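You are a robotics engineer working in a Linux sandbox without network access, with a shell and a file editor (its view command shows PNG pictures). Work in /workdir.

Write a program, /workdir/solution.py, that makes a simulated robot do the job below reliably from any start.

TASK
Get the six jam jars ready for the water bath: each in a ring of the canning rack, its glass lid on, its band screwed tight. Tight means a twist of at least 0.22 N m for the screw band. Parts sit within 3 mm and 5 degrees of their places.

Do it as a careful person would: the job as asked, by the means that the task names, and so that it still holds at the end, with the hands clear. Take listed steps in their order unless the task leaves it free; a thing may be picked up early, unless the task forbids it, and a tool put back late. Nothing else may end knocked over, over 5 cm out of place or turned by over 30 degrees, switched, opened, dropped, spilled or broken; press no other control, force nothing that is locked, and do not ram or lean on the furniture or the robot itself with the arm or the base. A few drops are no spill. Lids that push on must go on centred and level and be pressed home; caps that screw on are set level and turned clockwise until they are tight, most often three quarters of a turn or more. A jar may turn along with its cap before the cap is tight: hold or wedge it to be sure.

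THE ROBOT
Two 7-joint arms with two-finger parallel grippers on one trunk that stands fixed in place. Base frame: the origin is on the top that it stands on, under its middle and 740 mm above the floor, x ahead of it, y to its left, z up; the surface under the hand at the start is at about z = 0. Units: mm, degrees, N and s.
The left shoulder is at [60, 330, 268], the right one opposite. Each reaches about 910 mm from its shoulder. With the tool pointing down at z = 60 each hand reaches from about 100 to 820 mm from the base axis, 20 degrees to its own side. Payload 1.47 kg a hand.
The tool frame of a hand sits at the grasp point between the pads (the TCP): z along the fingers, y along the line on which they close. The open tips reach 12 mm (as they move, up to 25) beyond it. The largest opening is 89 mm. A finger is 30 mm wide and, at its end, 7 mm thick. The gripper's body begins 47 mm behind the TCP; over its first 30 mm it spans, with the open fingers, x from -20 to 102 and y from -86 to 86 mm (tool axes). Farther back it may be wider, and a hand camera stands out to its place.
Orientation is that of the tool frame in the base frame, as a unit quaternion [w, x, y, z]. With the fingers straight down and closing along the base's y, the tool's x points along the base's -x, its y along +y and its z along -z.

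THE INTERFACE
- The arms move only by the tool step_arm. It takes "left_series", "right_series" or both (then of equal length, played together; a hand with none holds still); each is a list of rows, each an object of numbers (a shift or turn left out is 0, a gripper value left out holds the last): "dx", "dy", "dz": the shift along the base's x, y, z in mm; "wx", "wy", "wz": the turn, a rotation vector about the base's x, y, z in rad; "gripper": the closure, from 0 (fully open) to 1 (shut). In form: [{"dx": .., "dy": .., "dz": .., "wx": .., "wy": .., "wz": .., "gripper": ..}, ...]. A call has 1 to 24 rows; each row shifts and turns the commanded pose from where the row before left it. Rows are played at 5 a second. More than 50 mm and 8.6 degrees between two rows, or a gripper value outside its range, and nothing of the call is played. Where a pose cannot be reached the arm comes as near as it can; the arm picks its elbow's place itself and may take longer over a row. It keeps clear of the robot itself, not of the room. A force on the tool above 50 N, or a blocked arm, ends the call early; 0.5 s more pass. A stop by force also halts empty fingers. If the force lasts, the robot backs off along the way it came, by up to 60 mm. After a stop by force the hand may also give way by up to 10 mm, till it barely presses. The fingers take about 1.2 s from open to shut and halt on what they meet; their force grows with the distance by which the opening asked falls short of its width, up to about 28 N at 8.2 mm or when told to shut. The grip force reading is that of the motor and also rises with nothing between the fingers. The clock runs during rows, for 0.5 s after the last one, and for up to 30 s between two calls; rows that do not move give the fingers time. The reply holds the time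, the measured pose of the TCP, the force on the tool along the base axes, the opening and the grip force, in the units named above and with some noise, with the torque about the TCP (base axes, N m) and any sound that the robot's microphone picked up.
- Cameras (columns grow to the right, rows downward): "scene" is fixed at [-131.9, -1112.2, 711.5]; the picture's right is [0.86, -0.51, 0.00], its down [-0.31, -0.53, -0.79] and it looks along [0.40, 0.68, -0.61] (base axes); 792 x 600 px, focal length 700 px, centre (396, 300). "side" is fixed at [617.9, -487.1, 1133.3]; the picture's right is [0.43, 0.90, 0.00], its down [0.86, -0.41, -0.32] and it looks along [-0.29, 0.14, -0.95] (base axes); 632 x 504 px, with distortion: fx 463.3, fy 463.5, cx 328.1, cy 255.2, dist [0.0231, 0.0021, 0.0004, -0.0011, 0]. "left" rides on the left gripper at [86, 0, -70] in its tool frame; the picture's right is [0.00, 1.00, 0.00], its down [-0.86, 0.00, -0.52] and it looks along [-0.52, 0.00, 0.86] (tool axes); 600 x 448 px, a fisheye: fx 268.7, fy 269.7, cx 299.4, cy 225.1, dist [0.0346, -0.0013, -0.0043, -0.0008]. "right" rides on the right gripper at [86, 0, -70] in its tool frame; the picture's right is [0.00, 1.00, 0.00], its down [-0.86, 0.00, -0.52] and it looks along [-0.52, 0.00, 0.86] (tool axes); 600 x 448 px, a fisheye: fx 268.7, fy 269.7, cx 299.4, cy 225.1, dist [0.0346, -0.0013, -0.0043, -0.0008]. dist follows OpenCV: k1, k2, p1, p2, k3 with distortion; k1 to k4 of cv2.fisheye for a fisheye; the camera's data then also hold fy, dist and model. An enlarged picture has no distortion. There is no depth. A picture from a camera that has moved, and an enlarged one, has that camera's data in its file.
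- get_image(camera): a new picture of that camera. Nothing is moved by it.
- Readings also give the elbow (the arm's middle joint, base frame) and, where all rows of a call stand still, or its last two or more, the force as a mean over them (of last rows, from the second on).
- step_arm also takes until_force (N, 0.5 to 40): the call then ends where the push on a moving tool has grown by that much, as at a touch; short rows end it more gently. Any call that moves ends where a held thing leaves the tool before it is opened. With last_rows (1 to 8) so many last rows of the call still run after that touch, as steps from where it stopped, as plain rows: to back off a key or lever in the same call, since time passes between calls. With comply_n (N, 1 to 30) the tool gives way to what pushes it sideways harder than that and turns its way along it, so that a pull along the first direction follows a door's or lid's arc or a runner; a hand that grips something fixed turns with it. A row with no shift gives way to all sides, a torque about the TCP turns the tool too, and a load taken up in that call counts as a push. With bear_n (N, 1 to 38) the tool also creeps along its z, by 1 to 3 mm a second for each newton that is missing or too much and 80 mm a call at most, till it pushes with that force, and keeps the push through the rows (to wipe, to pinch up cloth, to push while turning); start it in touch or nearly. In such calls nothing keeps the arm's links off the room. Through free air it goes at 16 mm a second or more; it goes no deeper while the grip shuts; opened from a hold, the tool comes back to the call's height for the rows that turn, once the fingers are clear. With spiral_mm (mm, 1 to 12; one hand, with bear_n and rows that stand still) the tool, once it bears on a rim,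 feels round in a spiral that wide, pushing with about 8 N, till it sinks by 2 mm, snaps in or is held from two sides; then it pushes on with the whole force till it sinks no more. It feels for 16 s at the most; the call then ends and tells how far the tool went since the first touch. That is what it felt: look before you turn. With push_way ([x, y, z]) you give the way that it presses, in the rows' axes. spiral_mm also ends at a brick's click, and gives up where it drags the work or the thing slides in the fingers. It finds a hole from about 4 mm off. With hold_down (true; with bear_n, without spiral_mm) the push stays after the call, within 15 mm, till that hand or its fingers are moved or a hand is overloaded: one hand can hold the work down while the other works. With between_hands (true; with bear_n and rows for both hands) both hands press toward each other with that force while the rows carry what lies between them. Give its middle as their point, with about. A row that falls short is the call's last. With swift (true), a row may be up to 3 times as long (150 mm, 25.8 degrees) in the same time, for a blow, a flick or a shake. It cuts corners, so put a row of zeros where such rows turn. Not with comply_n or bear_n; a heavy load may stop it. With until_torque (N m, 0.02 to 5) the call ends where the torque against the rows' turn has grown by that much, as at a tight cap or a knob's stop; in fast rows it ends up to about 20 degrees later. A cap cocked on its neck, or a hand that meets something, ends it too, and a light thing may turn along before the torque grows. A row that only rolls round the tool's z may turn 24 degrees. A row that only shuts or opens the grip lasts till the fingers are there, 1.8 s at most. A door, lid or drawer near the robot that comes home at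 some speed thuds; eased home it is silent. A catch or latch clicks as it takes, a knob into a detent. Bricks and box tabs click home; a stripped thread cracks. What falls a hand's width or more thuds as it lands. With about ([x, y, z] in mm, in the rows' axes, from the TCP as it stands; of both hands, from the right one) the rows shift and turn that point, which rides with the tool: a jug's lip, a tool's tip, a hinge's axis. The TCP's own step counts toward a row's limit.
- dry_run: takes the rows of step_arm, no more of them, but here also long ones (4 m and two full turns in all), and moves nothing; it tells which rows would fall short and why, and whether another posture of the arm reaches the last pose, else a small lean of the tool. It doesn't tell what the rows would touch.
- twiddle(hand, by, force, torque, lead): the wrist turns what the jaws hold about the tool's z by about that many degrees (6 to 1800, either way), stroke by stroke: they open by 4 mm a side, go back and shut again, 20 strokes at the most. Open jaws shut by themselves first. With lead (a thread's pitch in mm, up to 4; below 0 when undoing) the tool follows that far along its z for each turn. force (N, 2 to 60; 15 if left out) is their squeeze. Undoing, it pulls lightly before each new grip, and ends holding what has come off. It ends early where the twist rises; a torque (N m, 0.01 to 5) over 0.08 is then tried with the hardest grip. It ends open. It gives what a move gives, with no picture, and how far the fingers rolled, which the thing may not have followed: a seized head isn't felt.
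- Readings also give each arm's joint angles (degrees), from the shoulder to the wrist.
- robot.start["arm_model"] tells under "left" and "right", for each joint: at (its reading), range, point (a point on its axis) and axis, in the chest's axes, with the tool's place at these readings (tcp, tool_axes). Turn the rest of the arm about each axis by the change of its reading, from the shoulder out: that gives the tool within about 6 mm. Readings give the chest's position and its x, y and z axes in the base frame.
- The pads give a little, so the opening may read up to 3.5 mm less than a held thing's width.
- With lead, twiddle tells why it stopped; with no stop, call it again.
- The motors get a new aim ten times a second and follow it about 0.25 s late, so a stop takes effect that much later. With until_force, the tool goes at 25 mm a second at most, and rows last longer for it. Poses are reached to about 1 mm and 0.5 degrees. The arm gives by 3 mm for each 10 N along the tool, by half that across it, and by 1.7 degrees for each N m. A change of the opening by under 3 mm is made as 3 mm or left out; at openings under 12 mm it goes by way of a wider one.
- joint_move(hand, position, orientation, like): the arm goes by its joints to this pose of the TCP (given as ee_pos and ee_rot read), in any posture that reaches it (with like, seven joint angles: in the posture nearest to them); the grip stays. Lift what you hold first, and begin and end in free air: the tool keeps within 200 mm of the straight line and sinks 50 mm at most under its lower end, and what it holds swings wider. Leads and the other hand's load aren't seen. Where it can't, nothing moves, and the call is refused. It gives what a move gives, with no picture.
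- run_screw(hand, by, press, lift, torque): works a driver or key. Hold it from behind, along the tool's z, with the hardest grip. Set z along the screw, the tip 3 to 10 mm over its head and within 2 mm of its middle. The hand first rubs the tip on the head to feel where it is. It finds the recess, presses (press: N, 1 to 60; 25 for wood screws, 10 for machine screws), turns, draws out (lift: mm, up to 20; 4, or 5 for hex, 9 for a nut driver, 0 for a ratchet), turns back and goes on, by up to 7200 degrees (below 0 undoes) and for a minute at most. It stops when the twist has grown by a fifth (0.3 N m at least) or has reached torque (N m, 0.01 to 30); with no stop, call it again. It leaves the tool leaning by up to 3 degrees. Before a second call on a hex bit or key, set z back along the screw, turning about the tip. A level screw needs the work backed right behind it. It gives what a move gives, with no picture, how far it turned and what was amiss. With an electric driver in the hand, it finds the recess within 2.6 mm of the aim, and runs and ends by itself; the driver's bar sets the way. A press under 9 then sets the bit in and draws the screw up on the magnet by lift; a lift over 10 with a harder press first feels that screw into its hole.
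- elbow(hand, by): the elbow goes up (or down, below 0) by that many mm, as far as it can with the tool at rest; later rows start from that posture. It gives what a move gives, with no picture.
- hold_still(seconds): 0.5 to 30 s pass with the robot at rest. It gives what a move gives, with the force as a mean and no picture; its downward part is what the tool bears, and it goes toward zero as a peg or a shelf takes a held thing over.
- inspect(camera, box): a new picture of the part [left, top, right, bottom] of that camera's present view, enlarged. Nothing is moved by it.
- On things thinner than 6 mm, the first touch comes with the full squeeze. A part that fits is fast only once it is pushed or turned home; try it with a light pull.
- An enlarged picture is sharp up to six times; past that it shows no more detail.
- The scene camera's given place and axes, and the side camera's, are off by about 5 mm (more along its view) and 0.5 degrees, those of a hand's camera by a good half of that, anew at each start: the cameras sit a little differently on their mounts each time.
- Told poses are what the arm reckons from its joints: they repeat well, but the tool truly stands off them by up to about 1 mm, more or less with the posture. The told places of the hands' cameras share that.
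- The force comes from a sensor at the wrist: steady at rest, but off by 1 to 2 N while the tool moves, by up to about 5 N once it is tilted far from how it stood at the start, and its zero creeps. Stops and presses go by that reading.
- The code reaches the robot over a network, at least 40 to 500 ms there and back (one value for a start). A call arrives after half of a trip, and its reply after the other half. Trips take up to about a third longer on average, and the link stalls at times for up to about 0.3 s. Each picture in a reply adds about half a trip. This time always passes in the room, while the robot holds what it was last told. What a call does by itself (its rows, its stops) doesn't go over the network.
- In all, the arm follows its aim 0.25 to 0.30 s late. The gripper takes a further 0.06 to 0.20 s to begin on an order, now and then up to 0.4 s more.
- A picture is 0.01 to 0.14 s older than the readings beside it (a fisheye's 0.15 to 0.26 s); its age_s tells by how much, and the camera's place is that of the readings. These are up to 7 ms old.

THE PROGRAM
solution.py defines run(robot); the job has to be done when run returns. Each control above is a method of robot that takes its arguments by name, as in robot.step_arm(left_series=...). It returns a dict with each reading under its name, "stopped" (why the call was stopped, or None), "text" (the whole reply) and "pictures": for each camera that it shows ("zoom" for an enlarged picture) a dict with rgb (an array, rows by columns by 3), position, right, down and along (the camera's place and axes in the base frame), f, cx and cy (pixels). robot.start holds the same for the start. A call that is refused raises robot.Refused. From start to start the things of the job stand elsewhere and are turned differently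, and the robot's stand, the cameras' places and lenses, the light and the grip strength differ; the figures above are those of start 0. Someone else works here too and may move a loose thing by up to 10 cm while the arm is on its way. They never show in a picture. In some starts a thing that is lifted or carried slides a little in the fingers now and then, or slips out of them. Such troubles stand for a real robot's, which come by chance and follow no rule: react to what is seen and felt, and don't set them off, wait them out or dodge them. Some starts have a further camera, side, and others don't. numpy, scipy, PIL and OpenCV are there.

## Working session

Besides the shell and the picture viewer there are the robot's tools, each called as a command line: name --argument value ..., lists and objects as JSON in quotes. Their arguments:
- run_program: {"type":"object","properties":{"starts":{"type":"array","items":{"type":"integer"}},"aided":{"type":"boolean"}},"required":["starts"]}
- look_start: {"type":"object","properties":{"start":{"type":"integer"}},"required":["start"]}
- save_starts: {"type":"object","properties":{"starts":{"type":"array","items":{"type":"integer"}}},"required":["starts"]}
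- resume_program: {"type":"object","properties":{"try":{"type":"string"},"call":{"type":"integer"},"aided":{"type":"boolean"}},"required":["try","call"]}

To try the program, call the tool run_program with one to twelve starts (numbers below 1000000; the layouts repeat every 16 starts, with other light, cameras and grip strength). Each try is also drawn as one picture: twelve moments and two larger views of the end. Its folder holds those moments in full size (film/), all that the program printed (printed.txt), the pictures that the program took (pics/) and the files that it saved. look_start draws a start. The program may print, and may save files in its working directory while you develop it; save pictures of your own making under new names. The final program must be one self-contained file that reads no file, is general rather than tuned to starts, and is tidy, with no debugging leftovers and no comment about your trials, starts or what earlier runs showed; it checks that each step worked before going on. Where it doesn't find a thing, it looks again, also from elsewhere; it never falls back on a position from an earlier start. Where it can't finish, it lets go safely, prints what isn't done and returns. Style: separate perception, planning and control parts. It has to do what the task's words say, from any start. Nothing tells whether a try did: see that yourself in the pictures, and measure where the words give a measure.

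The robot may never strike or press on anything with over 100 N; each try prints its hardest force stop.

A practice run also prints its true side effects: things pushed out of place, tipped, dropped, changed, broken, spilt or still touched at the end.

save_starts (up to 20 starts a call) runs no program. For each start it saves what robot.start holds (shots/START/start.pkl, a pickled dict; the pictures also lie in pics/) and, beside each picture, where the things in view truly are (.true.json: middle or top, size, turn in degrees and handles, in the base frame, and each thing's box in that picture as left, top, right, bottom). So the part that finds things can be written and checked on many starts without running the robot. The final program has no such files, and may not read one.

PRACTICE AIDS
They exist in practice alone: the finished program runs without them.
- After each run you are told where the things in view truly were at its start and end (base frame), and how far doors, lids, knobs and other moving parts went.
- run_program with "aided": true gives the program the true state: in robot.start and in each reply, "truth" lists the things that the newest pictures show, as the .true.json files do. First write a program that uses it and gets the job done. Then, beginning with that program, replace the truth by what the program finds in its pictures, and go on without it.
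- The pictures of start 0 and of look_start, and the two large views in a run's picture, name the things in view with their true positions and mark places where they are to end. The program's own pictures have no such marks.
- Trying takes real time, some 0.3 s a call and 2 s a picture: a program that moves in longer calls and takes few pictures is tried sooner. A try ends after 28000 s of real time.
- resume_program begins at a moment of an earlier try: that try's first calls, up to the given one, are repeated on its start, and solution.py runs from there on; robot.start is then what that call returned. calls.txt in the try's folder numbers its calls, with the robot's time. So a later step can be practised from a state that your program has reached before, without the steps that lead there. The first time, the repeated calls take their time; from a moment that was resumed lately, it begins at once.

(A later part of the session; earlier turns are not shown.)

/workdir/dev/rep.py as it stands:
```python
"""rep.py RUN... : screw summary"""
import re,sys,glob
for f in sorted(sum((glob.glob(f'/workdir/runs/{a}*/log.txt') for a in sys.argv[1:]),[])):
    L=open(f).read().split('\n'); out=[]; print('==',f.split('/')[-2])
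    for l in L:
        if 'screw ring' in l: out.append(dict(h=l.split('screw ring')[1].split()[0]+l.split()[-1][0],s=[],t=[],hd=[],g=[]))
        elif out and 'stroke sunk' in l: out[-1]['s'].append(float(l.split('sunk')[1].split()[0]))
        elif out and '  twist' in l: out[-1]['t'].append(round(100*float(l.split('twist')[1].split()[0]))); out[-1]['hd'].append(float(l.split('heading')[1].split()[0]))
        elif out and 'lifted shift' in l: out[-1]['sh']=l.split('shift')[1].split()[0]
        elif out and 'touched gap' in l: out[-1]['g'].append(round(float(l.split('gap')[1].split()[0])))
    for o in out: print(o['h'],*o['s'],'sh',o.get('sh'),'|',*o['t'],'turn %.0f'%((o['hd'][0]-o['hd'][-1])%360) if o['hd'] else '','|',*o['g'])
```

run_program --starts '[32,34,36,37,38,39,41,43,44,45,46,47]' --aided true

```text
start 32: the program ran to its end; ended at 1658 s after 967 calls; force stops 0; side effects: none; picture: runs/025_start32/film.png
truly, at the start (base frame, mm): canning rack middle [378.0, -288.0, 35.0], turned -93.0 degrees; red jam jar middle [310.0, -109.0, 40.0], turned 25.0 degrees; glass lid middle [152.0, -216.0, 7.0], turned -87.0 degrees; red jam jar middle [354.0, 13.0, 40.0], turned -98.0 degrees; glass lid middle [191.0, -92.0, 7.0], turned -73.0 degrees; red jam jar middle [239.0, -9.0, 40.0], turned 96.0 degrees; glass lid middle [130.0, 82.0, 7.0], turned 176.0 degrees; red jam jar middle [550.0, 176.0, 40.0], turned -116.0 degrees; glass lid middle [120.0, -555.0, 7.0], turned 11.0 degrees; red jam jar middle [409.0, -84.0, 40.0], turned -123.0 degrees; glass lid middle [367.0, -627.0, 7.0], turned -66.0 degrees; red jam jar middle [466.0, 22.0, 40.0], turned -97.0 degrees; glass lid middle [285.0, -777.0, 7.0], turned -48.0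 degrees; screw band middle [320.0, -499.0, 11.0], turned 174.0 degrees; screw band middle [443.0, -538.0, 11.0], turned -178.0 degrees; screw band middle [414.0, -756.0, 11.0], turned -170.0 degrees
truly, at the end (base frame, mm): canning rack middle [378.0, -288.0, 35.0], turned -93.0 degrees; red jam jar middle [450.0, -251.0, 48.0], turned 18.0 degrees; glass lid middle [374.0, -369.0, 89.0], turned -144.0 degrees; red jam jar middle [383.0, -208.0, 48.0], turned 123.0 degrees; glass lid middle [383.0, -209.0, 88.0], turned 165.0 degrees; red jam jar middle [307.0, -324.0, 48.0], turned 43.0 degrees; glass lid middle [451.0, -251.0, 88.0], turned 80.0 degrees; red jam jar middle [311.0, -244.0, 48.0], turned 125.0 degrees; glass lid middle [311.0, -244.0, 88.0], turned 15.0 degrees; red jam jar middle [446.0, -331.0, 48.0], turned 141.0 degrees; glass lid middle [308.0, -324.0, 88.0], turned 13.0 degrees; red jam jar middle [374.0, -369.0, 48.0], turned -125.0 degrees; glass lid middle [447.0, -331.0, 88.0], turned -7.0 degrees; screw band middle [450.0, -251.0, 87.0], turned 91.0 degrees; screw band middle [383.0, -208.0, 87.0], turned -129.0 degrees; screw band middle [446.0, -331.0, 87.0], turned 88.0 degrees
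Not done: ring 5 has no band.
[90 163s] SETBACK the grip missed the jar
[523 878s] SETBACK no band was within reach
[569 960s] SETBACK no band was within reach
[615 1049s] SETBACK no band was within reach
[661 1134s] SETBACK no band was within reach
[967 1658s] end [4, 4, 4, 4, 2, 4] real 2423

start 34: the program ran to its end; ended at 2240 s after 1137 calls; force stops 0; side effects: none; picture: runs/025_start34/film.png
truly, at the start (base frame, mm): canning rack middle [355.0, 110.0, 35.0], turned -90.0 degrees; red jam jar middle [355.0, 309.0, 40.0], turned -100.0 degrees; glass lid middle [256.0, 279.0, 7.0], turned -88.0 degrees; red jam jar middle [345.0, 413.0, 40.0], turned -113.0 degrees; glass lid middle [216.0, 382.0, 7.0], turned 36.0 degrees; red jam jar middle [374.0, 545.0, 40.0], turned 163.0 degrees; glass lid middle [126.0, 475.0, 7.0], turned 96.0 degrees; red jam jar middle [472.0, 335.0, 40.0], turned 155.0 degrees; glass lid middle [420.0, -178.0, 7.0], turned -168.0 degrees; red jam jar middle [151.0, 179.0, 40.0], turned 24.0 degrees; glass lid middle [506.0, -278.0, 7.0], turned -21.0 degrees; red jam jar middle [492.0, 467.0, 40.0], turned -41.0 degrees; glass lid middle [145.0, 44.0, 7.0], turned -36.0 degrees; screw band middle [264.0, -76.0, 11.0], turned -99.0 degrees; screw band middle [282.0, -176.0, 11.0], turned -180.0 degrees; screw band middle [137.0, -205.0, 11.0], turned -110.0 degrees
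truly, at the end (base frame, mm): canning rack middle [355.0, 110.0, 35.0], turned -90.0 degrees; red jam jar middle [357.0, 191.0, 48.0], turned 120.0 degrees; glass lid middle [426.0, 150.0, 88.0], turned 96.0 degrees; red jam jar middle [297.0, 150.0, 67.0], turned 156.0 degrees; glass lid middle [316.0, 150.0, 103.0], turned -103.0 degrees; red jam jar middle [286.0, 72.0, 48.0], turned -162.0 degrees; glass lid middle [354.0, 31.0, 88.0], turned -12.0 degrees; red jam jar middle [425.0, 150.0, 48.0], turned -136.0 degrees; glass lid middle [370.0, 136.0, 15.0], turned 15.0 degrees; red jam jar middle [425.0, 70.0, 48.0], turned -22.0 degrees; glass lid middle [286.0, 71.0, 88.0], turned 75.0 degrees; red jam jar middle [354.0, 30.0, 48.0], turned -123.0 degrees; glass lid middle [357.0, 190.0, 88.0], turned 13.0 degrees; screw band middle [357.0, 191.0, 87.0], turned 20.0 degrees; screw band middle [315.0, 151.0, 102.0], turned 45.0 degrees; screw band middle [137.0, -205.0, 11.0], turned -110.0 degrees
Not done: ring 3 has no jar.
Not done: ring 6 has no lid.
[260 511s] SETBACK the lid slipped out of the hand
[263 515s] ODD glass lid [371.0, 138.0, 15.0] tilt 180 [8.0, 21.0]
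[382 740s] SETBACK no lid was within reach
[384 753s] ODD glass lid [371.0, 138.0, 15.0] tilt 180 [8.0, 21.0]
[431 845s] SETBACK no lid was within reach
[433 856s] ODD glass lid [371.0, 138.0, 15.0] tilt 180 [8.0, 21.0]
[480 949s] SETBACK no lid was within reach
[482 960s] ODD glass lid [371.0, 138.0, 15.0] tilt 180 [8.0, 21.0]
[529 1056s] SETBACK no lid was within reach
[531 1067s] ODD glass lid [371.0, 138.0, 15.0] tilt 180 [8.0, 21.0]
[751 1472s] SOUND heard: thud
[751 1472s] SETBACK the closed jar slipped out of the hand
[754 1475s] ODD red jam jar [297.0, 151.0, 67.0] tilt 25 [15.0, 120.0]
[754 1475s] ODD glass lid [314.0, 152.0, 104.0] tilt 25 [84.0, 124.0]
[754 1475s] ODD glass lid [371.0, 136.0, 15.0] tilt 180 [8.0, 21.0]
[754 1475s] ODD screw band [313.0, 152.0, 102.0] tilt 25 [75.0, 129.0]
[801 1565s] SETBACK no jar was within reach
[803 1574s] ODD red jam jar [297.0, 151.0, 67.0] tilt 25 [15.0, 120.0]
[803 1574s] ODD glass lid [314.0, 152.0, 104.0] tilt 25 [84.0, 124.0]
[803 1574s] ODD glass lid [371.0, 136.0, 15.0] tilt 180 [8.0, 21.0]
[803 1574s] ODD screw band [313.0, 152.0, 102.0] tilt 25 [75.0, 129.0]
[850 1666s] SETBACK no jar was within reach
[852 1676s] ODD red jam jar [297.0, 151.0, 67.0] tilt 25 [15.0, 120.0]
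[852 1676s] ODD glass lid [314.0, 152.0, 104.0] tilt 25 [84.0, 124.0]
[852 1676s] ODD glass lid [371.0, 136.0, 15.0] tilt 180 [8.0, 21.0]
[852 1676s] ODD screw band [313.0, 152.0, 102.0] tilt 25 [75.0, 129.0]
[899 1771s] SETBACK no jar was within reach
[901 1781s] ODD red jam jar [297.0, 151.0, 67.0] tilt 25 [15.0, 120.0]
[901 1781s] ODD glass lid [314.0, 152.0, 104.0] tilt 25 [84.0, 124.0]
[901 1781s] ODD glass lid [371.0, 136.0, 15.0] tilt 180 [8.0, 21.0]
[901 1781s] ODD screw band [313.0, 152.0, 102.0] tilt 25 [75.0, 129.0]
[1137 2240s] end [4, 4, 0, 4, 4, 1] real 3030

start 36: the program ran to its end; ended at 1728 s after 981 calls; force stops 0; side effects: none; picture: runs/025_start36/film.png
truly, at the start (base frame, mm): canning rack middle [378.0, 100.0, 35.0], turned -95.0 degrees; red jam jar middle [317.0, 291.0, 40.0], turned 3.0 degrees; glass lid middle [185.0, 276.0, 7.0], turned 89.0 degrees; red jam jar middle [523.0, 445.0, 40.0], turned 169.0 degrees; glass lid middle [424.0, 418.0, 7.0], turned -110.0 degrees; red jam jar middle [230.0, 405.0, 40.0], turned -130.0 degrees; glass lid middle [337.0, 527.0, 7.0], turned 107.0 degrees; red jam jar middle [439.0, 294.0, 40.0], turned -77.0 degrees; glass lid middle [257.0, -89.0, 7.0], turned -83.0 degrees; red jam jar middle [337.0, 425.0, 40.0], turned -76.0 degrees; glass lid middle [201.0, -169.0, 7.0], turned -86.0 degrees; red jam jar middle [517.0, 530.0, 40.0], turned -88.0 degrees; glass lid middle [184.0, -285.0, 7.0], turned -179.0 degrees; screw band middle [399.0, -166.0, 11.0], turned 38.0 degrees; screw band middle [174.0, 29.0, 11.0], turned -151.0 degrees; screw band middle [291.0, -280.0, 11.0], turned -123.0 degrees
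truly, at the end (base frame, mm): canning rack middle [378.0, 100.0, 35.0], turned -95.0 degrees; red jam jar middle [385.0, 179.0, 48.0], turned -108.0 degrees; glass lid middle [442.0, 51.0, 88.0], turned 24.0 degrees; red jam jar middle [369.0, 20.0, 48.0], turned -9.0 degrees; glass lid middle [384.0, 180.0, 88.0], turned 128.0 degrees; red jam jar middle [305.0, 66.0, 48.0], turned 11.0 degrees; glass lid middle [313.0, 146.0, 88.0], turned 10.0 degrees; red jam jar middle [442.0, 52.0, 48.0], turned -141.0 degrees; glass lid middle [450.0, 132.0, 88.0], turned 177.0 degrees; red jam jar middle [313.0, 146.0, 48.0], turned -166.0 degrees; glass lid middle [305.0, 66.0, 88.0], turned 175.0 degrees; red jam jar middle [450.0, 133.0, 48.0], turned -55.0 degrees; glass lid middle [369.0, 19.0, 88.0], turned 71.0 degrees; screw band middle [305.0, 66.0, 87.0], turned 13.0 degrees; screw band middle [450.0, 133.0, 87.0], turned -146.0 degrees; screw band middle [369.0, 20.0, 87.0], turned 45.0 degrees
[854 1487s] SETBACK no jar was within reach
[903 1585s] SETBACK no jar was within reach
[981 1728s] end [4, 4, 4, 4, 4, 4] real 2712

start 37: the program ran to its end; ended at 2277 s after 1160 calls; force stops 0; side effects: none; picture: runs/025_start37/film.png
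truly, at the start (base frame, mm): canning rack middle [374.0, 10.0, 35.0], turned -84.0 degrees; red jam jar middle [167.0, 7.0, 40.0], turned 165.0 degrees; glass lid middle [205.0, 407.0, 7.0], turned -32.0 degrees; red jam jar middle [127.0, 149.0, 40.0], turned 125.0 degrees; glass lid middle [209.0, 235.0, 7.0], turned -7.0 degrees; red jam jar middle [354.0, 312.0, 40.0], turned -59.0 degrees; glass lid middle [356.0, 418.0, 7.0], turned -54.0 degrees; red jam jar middle [381.0, 214.0, 40.0], turned -166.0 degrees; glass lid middle [150.0, -112.0, 7.0], turned -175.0 degrees; red jam jar middle [456.0, 341.0, 40.0], turned -71.0 degrees; glass lid middle [235.0, -213.0, 7.0], turned 70.0 degrees; red jam jar middle [577.0, 335.0, 40.0], turned -154.0 degrees; glass lid middle [358.0, -421.0, 7.0], turned 103.0 degrees; screw band middle [330.0, -190.0, 11.0], turned -89.0 degrees; screw band middle [469.0, -186.0, 11.0], turned 86.0 degrees; screw band middle [124.0, -215.0, 11.0], turned -9.0 degrees
truly, at the end (base frame, mm): canning rack middle [374.0, 11.0, 35.0], turned -84.0 degrees; red jam jar middle [385.0, -69.0, 48.0], turned -69.0 degrees; glass lid middle [366.0, 90.0, 88.0], turned -127.0 degrees; red jam jar middle [448.0, -22.0, 48.0], turned 82.0 degrees; glass lid middle [308.0, -37.0, 88.0], turned 136.0 degrees; red jam jar middle [301.0, 44.0, 48.0], turned -76.0 degrees; glass lid middle [300.0, 44.0, 88.0], turned -123.0 degrees; red jam jar middle [309.0, -37.0, 48.0], turned -136.0 degrees; glass lid middle [460.0, 198.0, 81.0], turned 52.0 degrees; red jam jar middle [366.0, 90.0, 48.0], turned -140.0 degrees; glass lid middle [235.0, -213.0, 7.0], turned 70.0 degrees; red jam jar middle [459.0, 198.0, 40.0], turned 26.0 degrees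; glass lid middle [358.0, -421.0, 7.0], turned 103.0 degrees; screw band middle [366.0, 90.0, 87.0], turned -104.0 degrees; screw band middle [301.0, 44.0, 87.0], turned -95.0 degrees; screw band middle [124.0, -215.0, 11.0], turned -9.0 degrees
Not done: ring 5 has no lid.
Not done: ring 6 has no lid.
[325 638s] MOVED a lid is no longer where it was seen
[334 655s] MOVED a lid is no longer where it was seen
[343 670s] MOVED a lid is no longer where it was seen
[351 681s] MOVED a lid is no longer where it was seen
[432 844s] SETBACK no lid was within reach
[477 942s] MOVED a lid is no longer where it was seen
[486 956s] MOVED a lid is no longer where it was seen
[524 1032s] SETBACK no lid was within reach
[548 1090s] MOVED a lid is no longer where it was seen
[557 1103s] MOVED a lid is no longer where it was seen
[566 1118s] MOVED a lid is no longer where it was seen
[603 1196s] SETBACK no lid was within reach
[627 1254s] MOVED a lid is no longer where it was seen
[636 1267s] MOVED a lid is no longer where it was seen
[644 1280s] MOVED a lid is no longer where it was seen
[681 1356s] SETBACK no lid was within reach
[705 1413s] MOVED a lid is no longer where it was seen
[938 1875s] SETBACK the closed jar slipped out of the hand
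[1144 2245s] SETBACK the closed jar does not go home in ring 1
[1160 2277s] end [4, 4, 4, 4, 1, 1] real 3345

start 38: the program ran to its end; ended at 1305 s after 840 calls; force stops 0; side effects: none; picture: runs/025_start38/film.png
truly, at the start (base frame, mm): canning rack middle [366.0, 102.0, 35.0], turned 89.0 degrees; red jam jar middle [343.0, 290.0, 40.0], turned -5.0 degrees; glass lid middle [124.0, 174.0, 7.0], turned 67.0 degrees; red jam jar middle [377.0, 515.0, 40.0], turned 153.0 degrees; glass lid middle [258.0, 344.0, 7.0], turned 8.0 degrees; red jam jar middle [346.0, 425.0, 40.0], turned 2.0 degrees; glass lid middle [184.0, 510.0, 7.0], turned 17.0 degrees; red jam jar middle [426.0, 348.0, 40.0], turned -77.0 degrees; glass lid middle [303.0, -166.0, 7.0], turned -51.0 degrees; red jam jar middle [512.0, 330.0, 40.0], turned 1.0 degrees; glass lid middle [140.0, -250.0, 7.0], turned 143.0 degrees; red jam jar middle [609.0, 383.0, 40.0], turned -163.0 degrees; glass lid middle [413.0, -352.0, 7.0], turned -3.0 degrees; screw band middle [547.0, -344.0, 11.0], turned 17.0 degrees; screw band middle [153.0, 58.0, 11.0], turned -116.0 degrees; screw band middle [302.0, -257.0, 11.0], turned 100.0 degrees
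truly, at the end (base frame, mm): canning rack middle [366.0, 101.0, 35.0], turned 89.0 degrees; red jam jar middle [297.0, 62.0, 48.0], turned -145.0 degrees; glass lid middle [298.0, 142.0, 88.0], turned 8.0 degrees; red jam jar middle [368.0, 181.0, 48.0], turned 127.0 degrees; glass lid middle [368.0, 181.0, 88.0], turned -82.0 degrees; red jam jar middle [437.0, 138.0, 48.0], turned 2.0 degrees; glass lid middle [436.0, 138.0, 88.0], turned 62.0 degrees; red jam jar middle [298.0, 142.0, 48.0], turned -143.0 degrees; glass lid middle [365.0, 21.0, 88.0], turned -133.0 degrees; red jam jar middle [365.0, 21.0, 48.0], turned -149.0 degrees; glass lid middle [297.0, 62.0, 88.0], turned 7.0 degrees; red jam jar middle [436.0, 60.0, 48.0], turned -64.0 degrees; glass lid middle [436.0, 60.0, 88.0], turned 148.0 degrees; screw band middle [436.0, 60.0, 87.0], turned -54.0 degrees; screw band middle [437.0, 138.0, 87.0], turned 180.0 degrees; screw band middle [365.0, 21.0, 87.0], turned -135.0 degrees
[840 1305s] end [4, 4, 4, 4, 4, 4] real 2069

start 39: the program ran to its end; ended at 1377 s after 804 calls; force stops 0; side effects: none; picture: runs/025_start39/film.png
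truly, at the start (base frame, mm): canning rack middle [367.0, -295.0, 35.0], turned -92.0 degrees; red jam jar middle [153.0, -183.0, 40.0], turned -163.0 degrees; glass lid middle [247.0, -99.0, 7.0], turned -99.0 degrees; red jam jar middle [334.0, -48.0, 40.0], turned -48.0 degrees; glass lid middle [419.0, -118.0, 7.0], turned 92.0 degrees; red jam jar middle [358.0, 60.0, 40.0], turned -51.0 degrees; glass lid middle [191.0, 74.0, 7.0], turned 179.0 degrees; red jam jar middle [506.0, -115.0, 40.0], turned -81.0 degrees; glass lid middle [186.0, -379.0, 7.0], turned -9.0 degrees; red jam jar middle [599.0, -27.0, 40.0], turned -103.0 degrees; glass lid middle [82.0, -484.0, 7.0], turned 170.0 degrees; red jam jar middle [511.0, 112.0, 40.0], turned 143.0 degrees; glass lid middle [400.0, -735.0, 7.0], turned -9.0 degrees; screw band middle [250.0, -496.0, 11.0], turned 112.0 degrees; screw band middle [267.0, -639.0, 11.0], turned -146.0 degrees; screw band middle [123.0, -672.0, 11.0], turned -168.0 degrees
truly, at the end (base frame, mm): canning rack middle [367.0, -295.0, 35.0], turned -92.0 degrees; red jam jar middle [435.0, -337.0, 48.0], turned 159.0 degrees; glass lid middle [370.0, -215.0, 88.0], turned 102.0 degrees; red jam jar middle [438.0, -258.0, 48.0], turned -37.0 degrees; glass lid middle [437.0, -258.0, 88.0], turned 158.0 degrees; red jam jar middle [370.0, -215.0, 48.0], turned 159.0 degrees; glass lid middle [297.0, -332.0, 88.0], turned 105.0 degrees; red jam jar middle [297.0, -332.0, 48.0], turned -68.0 degrees; glass lid middle [298.0, -252.0, 88.0], turned 42.0 degrees; red jam jar middle [299.0, -251.0, 48.0], turned 174.0 degrees; glass lid middle [364.0, -374.0, 88.0], turned 175.0 degrees; red jam jar middle [364.0, -375.0, 48.0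], turned -88.0 degrees; glass lid middle [435.0, -337.0, 88.0], turned 0.0 degrees; screw band middle [438.0, -258.0, 87.0], turned -80.0 degrees; screw band middle [370.0, -215.0, 87.0], turned 53.0 degrees; screw band middle [299.0, -251.0, 87.0], turned 138.0 degrees
[804 1377s] end [4, 4, 4, 4, 4, 4] real 2048

start 41: the program ran to its end; ended at 1699 s after 903 calls; force stops 0; side effects: none; picture: runs/025_start41/film.png
truly, at the start (base frame, mm): canning rack middle [355.0, 110.0, 35.0], turned -90.0 degrees; red jam jar middle [332.0, 298.0, 40.0], turned -99.0 degrees; glass lid middle [149.0, 50.0, 7.0], turned -153.0 degrees; red jam jar middle [261.0, 484.0, 40.0], turned 165.0 degrees; glass lid middle [386.0, 429.0, 7.0], turned 95.0 degrees; red jam jar middle [372.0, 512.0, 40.0], turned -81.0 degrees; glass lid middle [233.0, 305.0, 7.0], turned -179.0 degrees; red jam jar middle [446.0, 272.0, 40.0], turned 85.0 degrees; glass lid middle [174.0, 155.0, 7.0], turned 106.0 degrees; red jam jar middle [600.0, 487.0, 40.0], turned -107.0 degrees; glass lid middle [454.0, -107.0, 7.0], turned -85.0 degrees; red jam jar middle [474.0, 359.0, 40.0], turned -59.0 degrees; glass lid middle [392.0, -383.0, 7.0], turned 157.0 degrees; screw band middle [367.0, -268.0, 11.0], turned -33.0 degrees; screw band middle [349.0, -141.0, 11.0], turned 145.0 degrees; screw band middle [271.0, -354.0, 11.0], turned 70.0 degrees
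truly, at the end (base frame, mm): canning rack middle [355.0, 110.0, 35.0], turned -90.0 degrees; red jam jar middle [424.0, 150.0, 48.0], turned -45.0 degrees; glass lid middle [423.0, 69.0, 88.0], turned -78.0 degrees; red jam jar middle [354.0, 189.0, 48.0], turned 37.0 degrees; glass lid middle [354.0, 188.0, 88.0], turned -11.0 degrees; red jam jar middle [285.0, 148.0, 48.0], turned -180.0 degrees; glass lid middle [424.0, 149.0, 88.0], turned 156.0 degrees; red jam jar middle [424.0, 69.0, 48.0], turned 117.0 degrees; glass lid middle [285.0, 148.0, 88.0], turned 135.0 degrees; red jam jar middle [354.0, 30.0, 48.0], turned 86.0 degrees; glass lid middle [286.0, 70.0, 88.0], turned -154.0 degrees; red jam jar middle [285.0, 70.0, 48.0], turned -12.0 degrees; glass lid middle [353.0, 30.0, 88.0], turned -73.0 degrees; screw band middle [424.0, 69.0, 87.0], turned 142.0 degrees; screw band middle [285.0, 70.0, 87.0], turned -107.0 degrees; screw band middle [354.0, 30.0, 87.0], turned 168.0 degrees
[278 545s] SOUND heard: thud
[278 545s] SETBACK the lid slipped out of the hand
[331 636s] SOUND heard: thud
[331 636s] SETBACK the lid slipped out of the hand
[903 1699s] end [4, 4, 4, 4, 4, 4] real 2466

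start 43: the program ran to its end; ended at 1687 s after 997 calls; force stops 0; side effects: none; picture: runs/025_start43/film.png
truly, at the start (base frame, mm): canning rack middle [355.0, 10.0, 35.0], turned -90.0 degrees; red jam jar middle [449.0, 197.0, 40.0], turned -71.0 degrees; glass lid middle [173.0, 44.0, 7.0], turned 117.0 degrees; red jam jar middle [336.0, 301.0, 40.0], turned -64.0 degrees; glass lid middle [266.0, 201.0, 7.0], turned 4.0 degrees; red jam jar middle [159.0, 460.0, 40.0], turned -156.0 degrees; glass lid middle [521.0, 443.0, 7.0], turned 75.0 degrees; red jam jar middle [294.0, 421.0, 40.0], turned -89.0 degrees; glass lid middle [202.0, -165.0, 7.0], turned -112.0 degrees; red jam jar middle [520.0, 339.0, 40.0], turned 46.0 degrees; glass lid middle [202.0, -277.0, 7.0], turned 115.0 degrees; red jam jar middle [376.0, 410.0, 40.0], turned -81.0 degrees; glass lid middle [292.0, -182.0, 7.0], turned -88.0 degrees; screw band middle [182.0, -39.0, 11.0], turned 88.0 degrees; screw band middle [522.0, -290.0, 11.0], turned -172.0 degrees; screw band middle [263.0, -473.0, 11.0], turned -8.0 degrees
truly, at the end (base frame, mm): canning rack middle [355.0, 10.0, 35.0], turned -90.0 degrees; red jam jar middle [185.0, 124.0, 29.0], turned -115.0 degrees; glass lid middle [285.0, 50.0, 88.0], turned -154.0 degrees; red jam jar middle [354.0, 90.0, 48.0], turned -174.0 degrees; glass lid middle [355.0, 90.0, 88.0], turned -119.0 degrees; red jam jar middle [424.0, 51.0, 48.0], turned 5.0 degrees; glass lid middle [424.0, 50.0, 88.0], turned -116.0 degrees; red jam jar middle [356.0, -70.0, 48.0], turned 173.0 degrees; glass lid middle [285.0, -32.0, 88.0], turned -28.0 degrees; red jam jar middle [285.0, 50.0, 48.0], turned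 53.0 degrees; glass lid middle [202.0, -277.0, 7.0], turned 115.0 degrees; red jam jar middle [286.0, -32.0, 48.0], turned -162.0 degrees; glass lid middle [356.0, -69.0, 88.0], turned -53.0 degrees; screw band middle [354.0, 90.0, 87.0], turned 154.0 degrees; screw band middle [522.0, -290.0, 11.0], turned -172.0 degrees; screw band middle [424.0, 51.0, 87.0], turned 86.0 degrees
Not done: ring 6 has no jar.
[130 222s] SETBACK the jar slipped out of the hand
[135 226s] ODD red jam jar [263.0, 61.0, 82.0] tilt 180 [42.0, 122.0]
[246 420s] SETBACK no jar was within reach
[248 431s] ODD red jam jar [182.0, 98.0, 29.0] tilt 90 [-10.0, 68.0]
[271 472s] MOVED a jar is no longer where it was seen
[308 533s] SETBACK no jar was within reach
[310 543s] ODD red jam jar [182.0, 98.0, 29.0] tilt 90 [-10.0, 68.0]
[356 624s] SETBACK no jar was within reach
[358 634s] ODD red jam jar [182.0, 98.0, 29.0] tilt 90 [-10.0, 68.0]
[404 717s] SETBACK no jar was within reach
[406 728s] ODD red jam jar [182.0, 98.0, 29.0] tilt 90 [-10.0, 68.0]
[489 860s] SETBACK the fingers met something on their way round the lid
[494 865s] ODD red jam jar [174.0, 89.0, 29.0] tilt 90 [-9.0, 67.0]
[521 913s] SETBACK the lid slipped out of the hand
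[526 918s] ODD red jam jar [185.0, 124.0, 29.0] tilt 90 [-12.0, 70.0]
[997 1687s] end [4, 4, 4, 4, 4, 0] real 2411

start 44: the program ran to its end; ended at 1641 s after 936 calls; force stops 0; side effects: none; picture: runs/025_start44/film.png
truly, at the start (base frame, mm): canning rack middle [326.0, -287.0, 35.0], turned -91.0 degrees; red jam jar middle [334.0, -108.0, 40.0], turned 140.0 degrees; glass lid middle [196.0, -113.0, 7.0], turned -69.0 degrees; red jam jar middle [305.0, -8.0, 40.0], turned -69.0 degrees; glass lid middle [92.0, -22.0, 7.0], turned -99.0 degrees; red jam jar middle [497.0, 65.0, 40.0], turned -16.0 degrees; glass lid middle [209.0, 5.0, 7.0], turned -92.0 degrees; red jam jar middle [448.0, -87.0, 40.0], turned -8.0 degrees; glass lid middle [95.0, -197.0, 7.0], turned -100.0 degrees; red jam jar middle [345.0, 143.0, 40.0], turned 100.0 degrees; glass lid middle [121.0, -431.0, 7.0], turned -9.0 degrees; red jam jar middle [398.0, 1.0, 40.0], turned -70.0 degrees; glass lid middle [88.0, -657.0, 7.0], turned 134.0 degrees; screw band middle [234.0, -477.0, 11.0], turned -63.0 degrees; screw band middle [311.0, -565.0, 11.0], turned 175.0 degrees; screw band middle [266.0, -667.0, 11.0], turned 163.0 degrees
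truly, at the end (base frame, mm): canning rack middle [326.0, -286.0, 35.0], turned -91.0 degrees; red jam jar middle [256.0, -245.0, 48.0], turned -162.0 degrees; glass lid middle [395.0, -246.0, 88.0], turned 59.0 degrees; red jam jar middle [396.0, -246.0, 48.0], turned 84.0 degrees; glass lid middle [255.0, -245.0, 88.0], turned 44.0 degrees; red jam jar middle [395.0, -326.0, 48.0], turned -10.0 degrees; glass lid middle [327.0, -205.0, 88.0], turned 162.0 degrees; red jam jar middle [326.0, -205.0, 48.0], turned -130.0 degrees; glass lid middle [256.0, -325.0, 88.0], turned -161.0 degrees; red jam jar middle [256.0, -325.0, 48.0], turned 156.0 degrees; glass lid middle [324.0, -366.0, 88.0], turned -22.0 degrees; red jam jar middle [324.0, -366.0, 48.0], turned -166.0 degrees; glass lid middle [395.0, -326.0, 88.0], turned 136.0 degrees; screw band middle [256.0, -245.0, 87.0], turned -55.0 degrees; screw band middle [256.0, -325.0, 87.0], turned 24.0 degrees; screw band middle [326.0, -205.0, 87.0], turned -37.0 degrees
[861 1502s] SETBACK no jar was within reach
[936 1641s] end [4, 4, 4, 4, 4, 4] real 2672

start 45: the program ran to its end; ended at 1402 s after 819 calls; force stops 0; side effects: none; picture: runs/025_start45/film.png
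truly, at the start (base frame, mm): canning rack middle [355.0, 110.0, 35.0], turned -90.0 degrees; red jam jar middle [134.0, 468.0, 40.0], turned -3.0 degrees; glass lid middle [150.0, 231.0, 7.0], turned 56.0 degrees; red jam jar middle [391.0, 362.0, 40.0], turned 10.0 degrees; glass lid middle [261.0, 277.0, 7.0], turned 6.0 degrees; red jam jar middle [413.0, 466.0, 40.0], turned -109.0 degrees; glass lid middle [388.0, 550.0, 7.0], turned -84.0 degrees; red jam jar middle [486.0, 305.0, 40.0], turned -27.0 degrees; glass lid middle [140.0, -253.0, 7.0], turned 12.0 degrees; red jam jar middle [537.0, 490.0, 40.0], turned -157.0 degrees; glass lid middle [154.0, 109.0, 7.0], turned -5.0 degrees; red jam jar middle [291.0, 386.0, 40.0], turned 96.0 degrees; glass lid middle [284.0, -333.0, 7.0], turned -170.0 degrees; screw band middle [459.0, -102.0, 11.0], turned -101.0 degrees; screw band middle [213.0, -102.0, 11.0], turned 117.0 degrees; screw band middle [353.0, -86.0, 11.0], turned 7.0 degrees
truly, at the end (base frame, mm): canning rack middle [355.0, 110.0, 35.0], turned -90.0 degrees; red jam jar middle [356.0, 31.0, 48.0], turned -124.0 degrees; glass lid middle [424.0, 151.0, 88.0], turned 110.0 degrees; red jam jar middle [355.0, 190.0, 48.0], turned -156.0 degrees; glass lid middle [425.0, 70.0, 88.0], turned -29.0 degrees; red jam jar middle [425.0, 70.0, 48.0], turned -110.0 degrees; glass lid middle [355.0, 190.0, 88.0], turned 132.0 degrees; red jam jar middle [424.0, 151.0, 48.0], turned -16.0 degrees; glass lid middle [357.0, 30.0, 88.0], turned -88.0 degrees; red jam jar middle [286.0, 71.0, 48.0], turned -141.0 degrees; glass lid middle [286.0, 151.0, 88.0], turned 14.0 degrees; red jam jar middle [286.0, 151.0, 48.0], turned 5.0 degrees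; glass lid middle [286.0, 70.0, 88.0], turned 155.0 degrees; screw band middle [425.0, 70.0, 87.0], turned 64.0 degrees; screw band middle [355.0, 190.0, 87.0], turned -63.0 degrees; screw band middle [424.0, 151.0, 87.0], turned -151.0 degrees
[819 1402s] end [4, 4, 4, 4, 4, 4] real 2061

start 46: the program ran to its end; ended at 1529 s after 851 calls; force stops 0; side effects: none; picture: runs/025_start46/film.png
truly, at the start (base frame, mm): canning rack middle [357.0, 213.0, 35.0], turned 88.0 degrees; red jam jar middle [149.0, 432.0, 40.0], turned 63.0 degrees; glass lid middle [256.0, 384.0, 7.0], turned -158.0 degrees; red jam jar middle [504.0, 435.0, 40.0], turned 175.0 degrees; glass lid middle [388.0, 489.0, 7.0], turned -114.0 degrees; red jam jar middle [366.0, 615.0, 40.0], turned 84.0 degrees; glass lid middle [276.0, 624.0, 7.0], turned -124.0 degrees; red jam jar middle [394.0, 391.0, 40.0], turned -157.0 degrees; glass lid middle [120.0, -175.0, 7.0], turned -111.0 degrees; red jam jar middle [298.0, 490.0, 40.0], turned 50.0 degrees; glass lid middle [478.0, -92.0, 7.0], turned 174.0 degrees; red jam jar middle [534.0, 613.0, 40.0], turned 84.0 degrees; glass lid middle [249.0, 34.0, 7.0], turned -139.0 degrees; screw band middle [266.0, -122.0, 11.0], turned 75.0 degrees; screw band middle [370.0, -101.0, 11.0], turned -168.0 degrees; screw band middle [124.0, 34.0, 11.0], turned -71.0 degrees
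truly, at the end (base frame, mm): canning rack middle [357.0, 213.0, 35.0], turned 88.0 degrees; red jam jar middle [425.0, 170.0, 48.0], turned -20.0 degrees; glass lid middle [427.0, 252.0, 88.0], turned -92.0 degrees; red jam jar middle [354.0, 133.0, 48.0], turned 42.0 degrees; glass lid middle [361.0, 294.0, 88.0], turned 152.0 degrees; red jam jar middle [427.0, 251.0, 48.0], turned 112.0 degrees; glass lid middle [289.0, 255.0, 88.0], turned -138.0 degrees; red jam jar middle [361.0, 294.0, 48.0], turned 95.0 degrees; glass lid middle [355.0, 133.0, 88.0], turned 96.0 degrees; red jam jar middle [289.0, 255.0, 48.0], turned 40.0 degrees; glass lid middle [284.0, 175.0, 88.0], turned 12.0 degrees; red jam jar middle [285.0, 175.0, 48.0], turned -22.0 degrees; glass lid middle [425.0, 170.0, 88.0], turned -176.0 degrees; screw band middle [361.0, 294.0, 87.0], turned -116.0 degrees; screw band middle [427.0, 251.0, 87.0], turned 118.0 degrees; screw band middle [425.0, 170.0, 87.0], turned 153.0 degrees
[851 1529s] end [4, 4, 4, 4, 4, 4] real 2475

start 47: the program ran to its end; ended at 1458 s after 805 calls; force stops 0; side effects: none; picture: runs/025_start47/film.png
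truly, at the start (base frame, mm): canning rack middle [368.0, 9.0, 35.0], turned -91.0 degrees; red jam jar middle [384.0, 195.0, 40.0], turned -162.0 degrees; glass lid middle [452.0, 428.0, 7.0], turned -137.0 degrees; red jam jar middle [332.0, 361.0, 40.0], turned 55.0 degrees; glass lid middle [108.0, 210.0, 7.0], turned -33.0 degrees; red jam jar middle [253.0, 188.0, 40.0], turned 167.0 degrees; glass lid middle [125.0, -36.0, 7.0], turned -141.0 degrees; red jam jar middle [490.0, 178.0, 40.0], turned -13.0 degrees; glass lid middle [60.0, -118.0, 7.0], turned 80.0 degrees; red jam jar middle [518.0, 286.0, 40.0], turned -29.0 degrees; glass lid middle [262.0, -215.0, 7.0], turned 80.0 degrees; red jam jar middle [587.0, 432.0, 40.0], turned -27.0 degrees; glass lid middle [147.0, -270.0, 7.0], turned 164.0 degrees; screw band middle [348.0, -174.0, 11.0], turned -91.0 degrees; screw band middle [365.0, -283.0, 11.0], turned -55.0 degrees; screw band middle [186.0, -403.0, 11.0], turned 102.0 degrees
truly, at the end (base frame, mm): canning rack middle [368.0, 9.0, 35.0], turned -91.0 degrees; red jam jar middle [368.0, 90.0, 48.0], turned 105.0 degrees; glass lid middle [439.0, 47.0, 88.0], turned -75.0 degrees; red jam jar middle [299.0, -30.0, 48.0], turned -23.0 degrees; glass lid middle [298.0, 50.0, 88.0], turned -25.0 degrees; red jam jar middle [298.0, 50.0, 48.0], turned 142.0 degrees; glass lid middle [369.0, 89.0, 88.0], turned -177.0 degrees; red jam jar middle [439.0, 46.0, 48.0], turned -86.0 degrees; glass lid middle [437.0, -32.0, 88.0], turned 33.0 degrees; red jam jar middle [436.0, -33.0, 48.0], turned -142.0 degrees; glass lid middle [368.0, -70.0, 88.0], turned 158.0 degrees; red jam jar middle [368.0, -70.0, 48.0], turned -53.0 degrees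; glass lid middle [299.0, -30.0, 88.0], turned -95.0 degrees; screw band middle [368.0, -70.0, 87.0], turned -122.0 degrees; screw band middle [298.0, 50.0, 87.0], turned 93.0 degrees; screw band middle [439.0, 46.0, 87.0], turned 81.0 degrees
[805 1458s] end [4, 4, 4, 4, 4, 4] real 2151
```

```bash
cd /workdir && for s in 34 37 41 43; do echo "== $s"; grep -B3 "slipped out" runs/025_start$s/log.txt | grep -v "SOUND\|^--" | cut -c1-170 | sed 's/stopped in //; s/the thing that it held.*\[/[/'; done; grep -B12 -A10 "does not go home" runs/025_start37/log.txt | cut -c1-150; python3 dev/rep.py 025 | awk '{printf "%s; ", $0} /==/{print ""}' | sed 's/ sh 0//g; s/turn/t/g'
```

```text
== 34
[246 481s] lid [ 422.7 -178.8] right ring 3 [ 285.6   70. ] (0, 8, 16, 24, 32)
[255 499s]    pick [ 420.2 -177.8] moved 2.7 room 25.0 score 0.96 lean 0 [-23, -12, 44, 139, 11, 50, -9]
[260 511s]    stop: row 20 (right hand): the held thing left the tool; the commanded [ 284.9   69.4  237. ] 20
[260 511s] SETBACK the lid slipped out of the hand
[744 1461s]    stroke sunk 1.3 from 101.9 [ 286.5  149.4  100.5] g[288, 149, 89] y-96 t0 r[287, 149, 48] y167 t0 s[287, 149, 87] y50 t0
[751 1472s]    stop: row 7 (left hand): the held thing left the tool; the commanded p [ 286.7  149.8  284.9] 7
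[751 1472s] SETBACK the closed jar slipped out of the hand
== 37
[927 1856s]    back z 96.7
[931 1865s]    stroke sunk 0.2 from 101.6 [309.1 -38.4 101.4] g[311, -38, 89] y-27 t0 r[310, -38, 48] y61 t0
[938 1875s]    stop: row 6 (left hand): the held thing left the tool; the commanded p [309.1 -36.8 247.8] 7
[938 1875s] SETBACK the closed jar slipped out of the hand
== 41
[273 535s]    pick [ 391.  -382.7] moved 2.0 room 22.0 score 0.96 lean 0 [-37, -23, 27, 150, 13, 51, -10]
[278 545s]    stop: row 11 (right hand): the held thing left the tool; the commanded [ 432.5 -246.6  149.1] 25
[278 545s] SETBACK the lid slipped out of the hand
[325 624s]    pick [ 453.5 -106.5] moved 0.6 room 25.0 score 0.96 lean 0 [-32, 4, 62, 127, -5, 51, 53]
[331 636s]    stop: row 8 (right hand): the held thing left the tool; the commanded  [429.6 -69.2 149. ] 20
[331 636s] SETBACK the lid slipped out of the hand
== 43
[120 205s] jar [ 448.1  197. ] left ring 2 [ 284.6   50.4] (0, 8, 16, 24, 32)
[125 212s]    pick [ 448.6  197.2] moved 0.4 room 25.0 score 0.87 lean 0 [-7, -9, 25, 133, 5, 56, 86]
[130 222s]    stop: row 13 (left hand): the held thing left the tool; the commanded  [ 292.6   54.4  183.4] 14
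[130 222s] SETBACK the jar slipped out of the hand
[506 886s] lid [ 165.2   32.9] right ring 2 [ 284.5   50. ] (0, 8, 16, 24, 32)
[515 904s]    pick [ 167.2   34.7] moved 2.6 room 7.0 score 0.89 lean 0 [-12, -59, 73, 137, 57, 79, 86]
[521 913s]    stop: row 5 (right hand): the held thing left the tool; the commanded  [ 166.7   33.4  131. ] 23
[521 913s] SETBACK the lid slipped out of the hand
[1101 2177s]    held [-24.4   1.  108.5] slid [ 0.  -0.1 -0. ] turned 0.0 score 0.62 [37, 14, 12, 98, -10, 69, 96]
[1101 2177s]    rack [ 374.2   14.3] 36.22 0.15
[1105 2190s]    touched gap 15.6 [ 446.8   53.5]
[1109 2196s]    touched gap 14.3 [ 444.8   53.7]
[1113 2202s]    touched gap 14.5 [ 445.6   55.3]
[1117 2208s]    touched gap 14.0 [ 443.4   55.7]
[1121 2214s]    touched gap 14.0 [ 441.9   56. ]
[1125 2219s]    touched gap 13.6 [ 440.3   56.4]
[1129 2224s]    touched gap 13.3 [ 439.8   57.3]
[1133 2230s]    touched gap 12.7 [ 438.4   58.9]
[1137 2236s]    touched gap 12.5 [ 437.1   59.1]
[1141 2241s]    touched gap 12.1 [ 435.9   61.1]
[1144 2245s] SETBACK the closed jar does not go home in ring 1
[1151 2256s]    held [-24.4   0.9 108.5] slid [ 0.  -0.1 -0. ] turned 0.0 score 0.55 [45, 37, 18, 66, -17, 76, 68]
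[1160 2277s] end [4, 4, 4, 4, 1, 1] real 3345
== 025_start32; 
0r 3.5 3.0 0.3 | 28 44 t 3 | -2; 1r 3.7 3.1 1.3 | 26 35 33 25 29 49 t 12 | -1; 2r 3.8 3.0 0.1 | 22 50 t 4 | 0; 3r 3.7 2.9 0.8 | 30 38 37 31 18 31 55 t 14 | -1; 5r 3.2 3.3 0.4 | 21 55 t 3 | -1; == 025_start34; 
1l 3.4 2.8 0.8 | 27 20 10 36 46 t 12 | 1; 2l 3.5 2.9 1.3 sh None |  |; 3l 3.5 3.7 2.1 2.3 2.3 | 29 37 35 34 24 11 34 53 t 17 | 1; 0l 3.5 2.9 2.1 2.2 0.6 | 28 19 7 -19 40 37 47 t 15 | 1; 4l 3.5 4.6 2.0 1.2 | 26 40 47 t 5 | 0; == 025_start36; 
1l 3.4 3.7 1.4 | 23 22 22 48 t 10 | 1; 2l 3.2 3.3 1.0 | 23 49 t 3 | 0; 3l 3.4 2.8 0.5 | 25 60 t 3 | 0; 0l 3.8 3.1 0.0 | 20 29 29 19 23 48 t 16 | 1; 4l 3.3 3.2 1.1 | 19 10 45 t 8 | 1; 5l 3.4 2.6 0.3 | 21 46 t 4 | 0; 0l 0.9 0.8 | 62 t 0 | 0; == 025_start37; 
1l 3.4 3.1 0.3 | 28 47 t 2 | 0; 2l 3.5 2.9 0.2 | 26 52 t 2 | 0; 3l 3.3 3.1 0.2 sh None |  |; 3r 1.0 0.3 | 18 22 37 50 t 9 | -3; 0r 3.5 3.1 0.1 | 22 48 t 4 | 14 14 14 14 14 14 14 13 13 12 16 14 14 14 14 14 13 13 12 12; == 025_start38; 
1l 3.5 3.5 0.5 | 23 20 34 48 t 9 | 0; 2l 3.4 2.9 0.0 | 25 56 t 3 | 0; 3l 3.2 3.0 1.0 | 11 20 49 t 8 | -1; 0l 3.6 3.6 1.6 0.8 | 20 40 49 t 5 | 0; 4l 3.7 2.8 0.8 | 21 62 t 4 | 0; 5l 3.4 3.7 1.7 1.0 | 21 25 14 27 39 56 t 15 | 1; == 025_start39; 
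0r 3.3 2.5 0.3 | 21 24 45 t 7 | 0; 1r 3.5 3.0 0.2 | 31 18 68 t 6 | 0; 2r 3.2 3.1 0.5 | 21 43 t 3 | 0; 3r 3.1 3.4 0.2 | 20 52 t 3 | 0; 4r 3.1 3.0 -0.2 | 21 56 t 4 | 0; 5r 3.3 2.5 0.2 | 17 48 t 4 | 0; == 025_start41; 
1l 3.5 3.0 0.8 | 23 20 6 -41 49 t 12 | 1; 2l 3.3 3.0 0.5 | 20 47 t 4 | 0; 3l 3.3 2.7 0.6 | 18 51 t 4 | 0; 0l 3.6 2.8 0.6 | 22 27 13 12 48 t 14 | 1; 4l 3.5 3.0 0.2 | 16 45 t 4 | 0; 5l 3.2 3.6 0.7 | 24 40 33 26 14 15 60 t 17 | 1; == 025_start43; 
1l 3.0 3.1 0.4 | 20 26 62 t 7 | 0; 2l 3.3 2.8 0.5 | 25 57 t 3 | 0; 3l 3.1 2.6 0.3 | 20 45 t 4 | -2; 0l 3.2 3.0 0.1 | 19 43 t 3 | 0; 4l 2.9 2.8 0.1 | 24 38 45 t 5 | 28 -2; == 025_start44; 
0r 3.4 2.9 0.7 | 33 29 20 21 43 t 12 | 1; 1r 3.3 3.0 0.3 | 26 47 t 3 | 0; 2r 3.2 3.6 1.5 1.3 | 24 41 51 t 5 | 0; 3r 3.3 3.0 1.4 | 21 14 19 46 t 11 | 1; 4r 3.6 3.9 0.3 | 24 21 10 42 51 t 12 | 1; 5r 3.3 3.6 0.2 | 25 15 38 47 t 9 | -1; 0r 1.4 0.1 | 52 t 0 | 0; == 025_start45; 
1l 2.9 3.0 0.5 | 20 40 55 t 5 | 1; 2l 3.4 2.6 0.6 | 21 22 5 -27 59 t 12 | 1; 3l 3.4 2.8 0.4 | 22 28 43 t 6 | 0; 0l 3.4 2.7 0.6 | 21 46 t 3 | 0; 4l 3.3 3.1 0.5 | 20 45 t 4 | 0; 5l 3.6 3.2 0.3 | 32 41 44 t 3 | 0; == 025_start46; 
0l 3.3 3.2 1.1 | 27 20 8 29 48 t 13 | -1; 1l 3.4 3.2 0.4 | 28 19 21 43 t 10 | -1; 2l 3.3 3.1 1.5 0.6 | 23 47 t 3 | 0; 3l 3.7 3.2 2.4 0.6 | 23 15 17 43 t 12 | 29 30 29 29 0; 4l 3.5 3.1 0.6 | 24 16 21 50 t 11 | 1; 5l 4.0 3.6 0.7 | 23 41 45 t 4 | 0; == 025_start47; 
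1l 3.1 2.7 0.7 | 19 55 t 4 | 0; 2l 3.3 3.0 0.7 | 21 52 t 4 | 0; 3l 3.4 2.9 -0.1 | 15 34 56 t 5 | 29 -2; 0l 3.6 3.1 0.5 | 15 52 t 4 | 0; 4l 3.1 3.4 0.2 | 22 56 t 4 | 0; 5l 3.1 3.2 0.2 | 23 67 t 3 | 0; 
```

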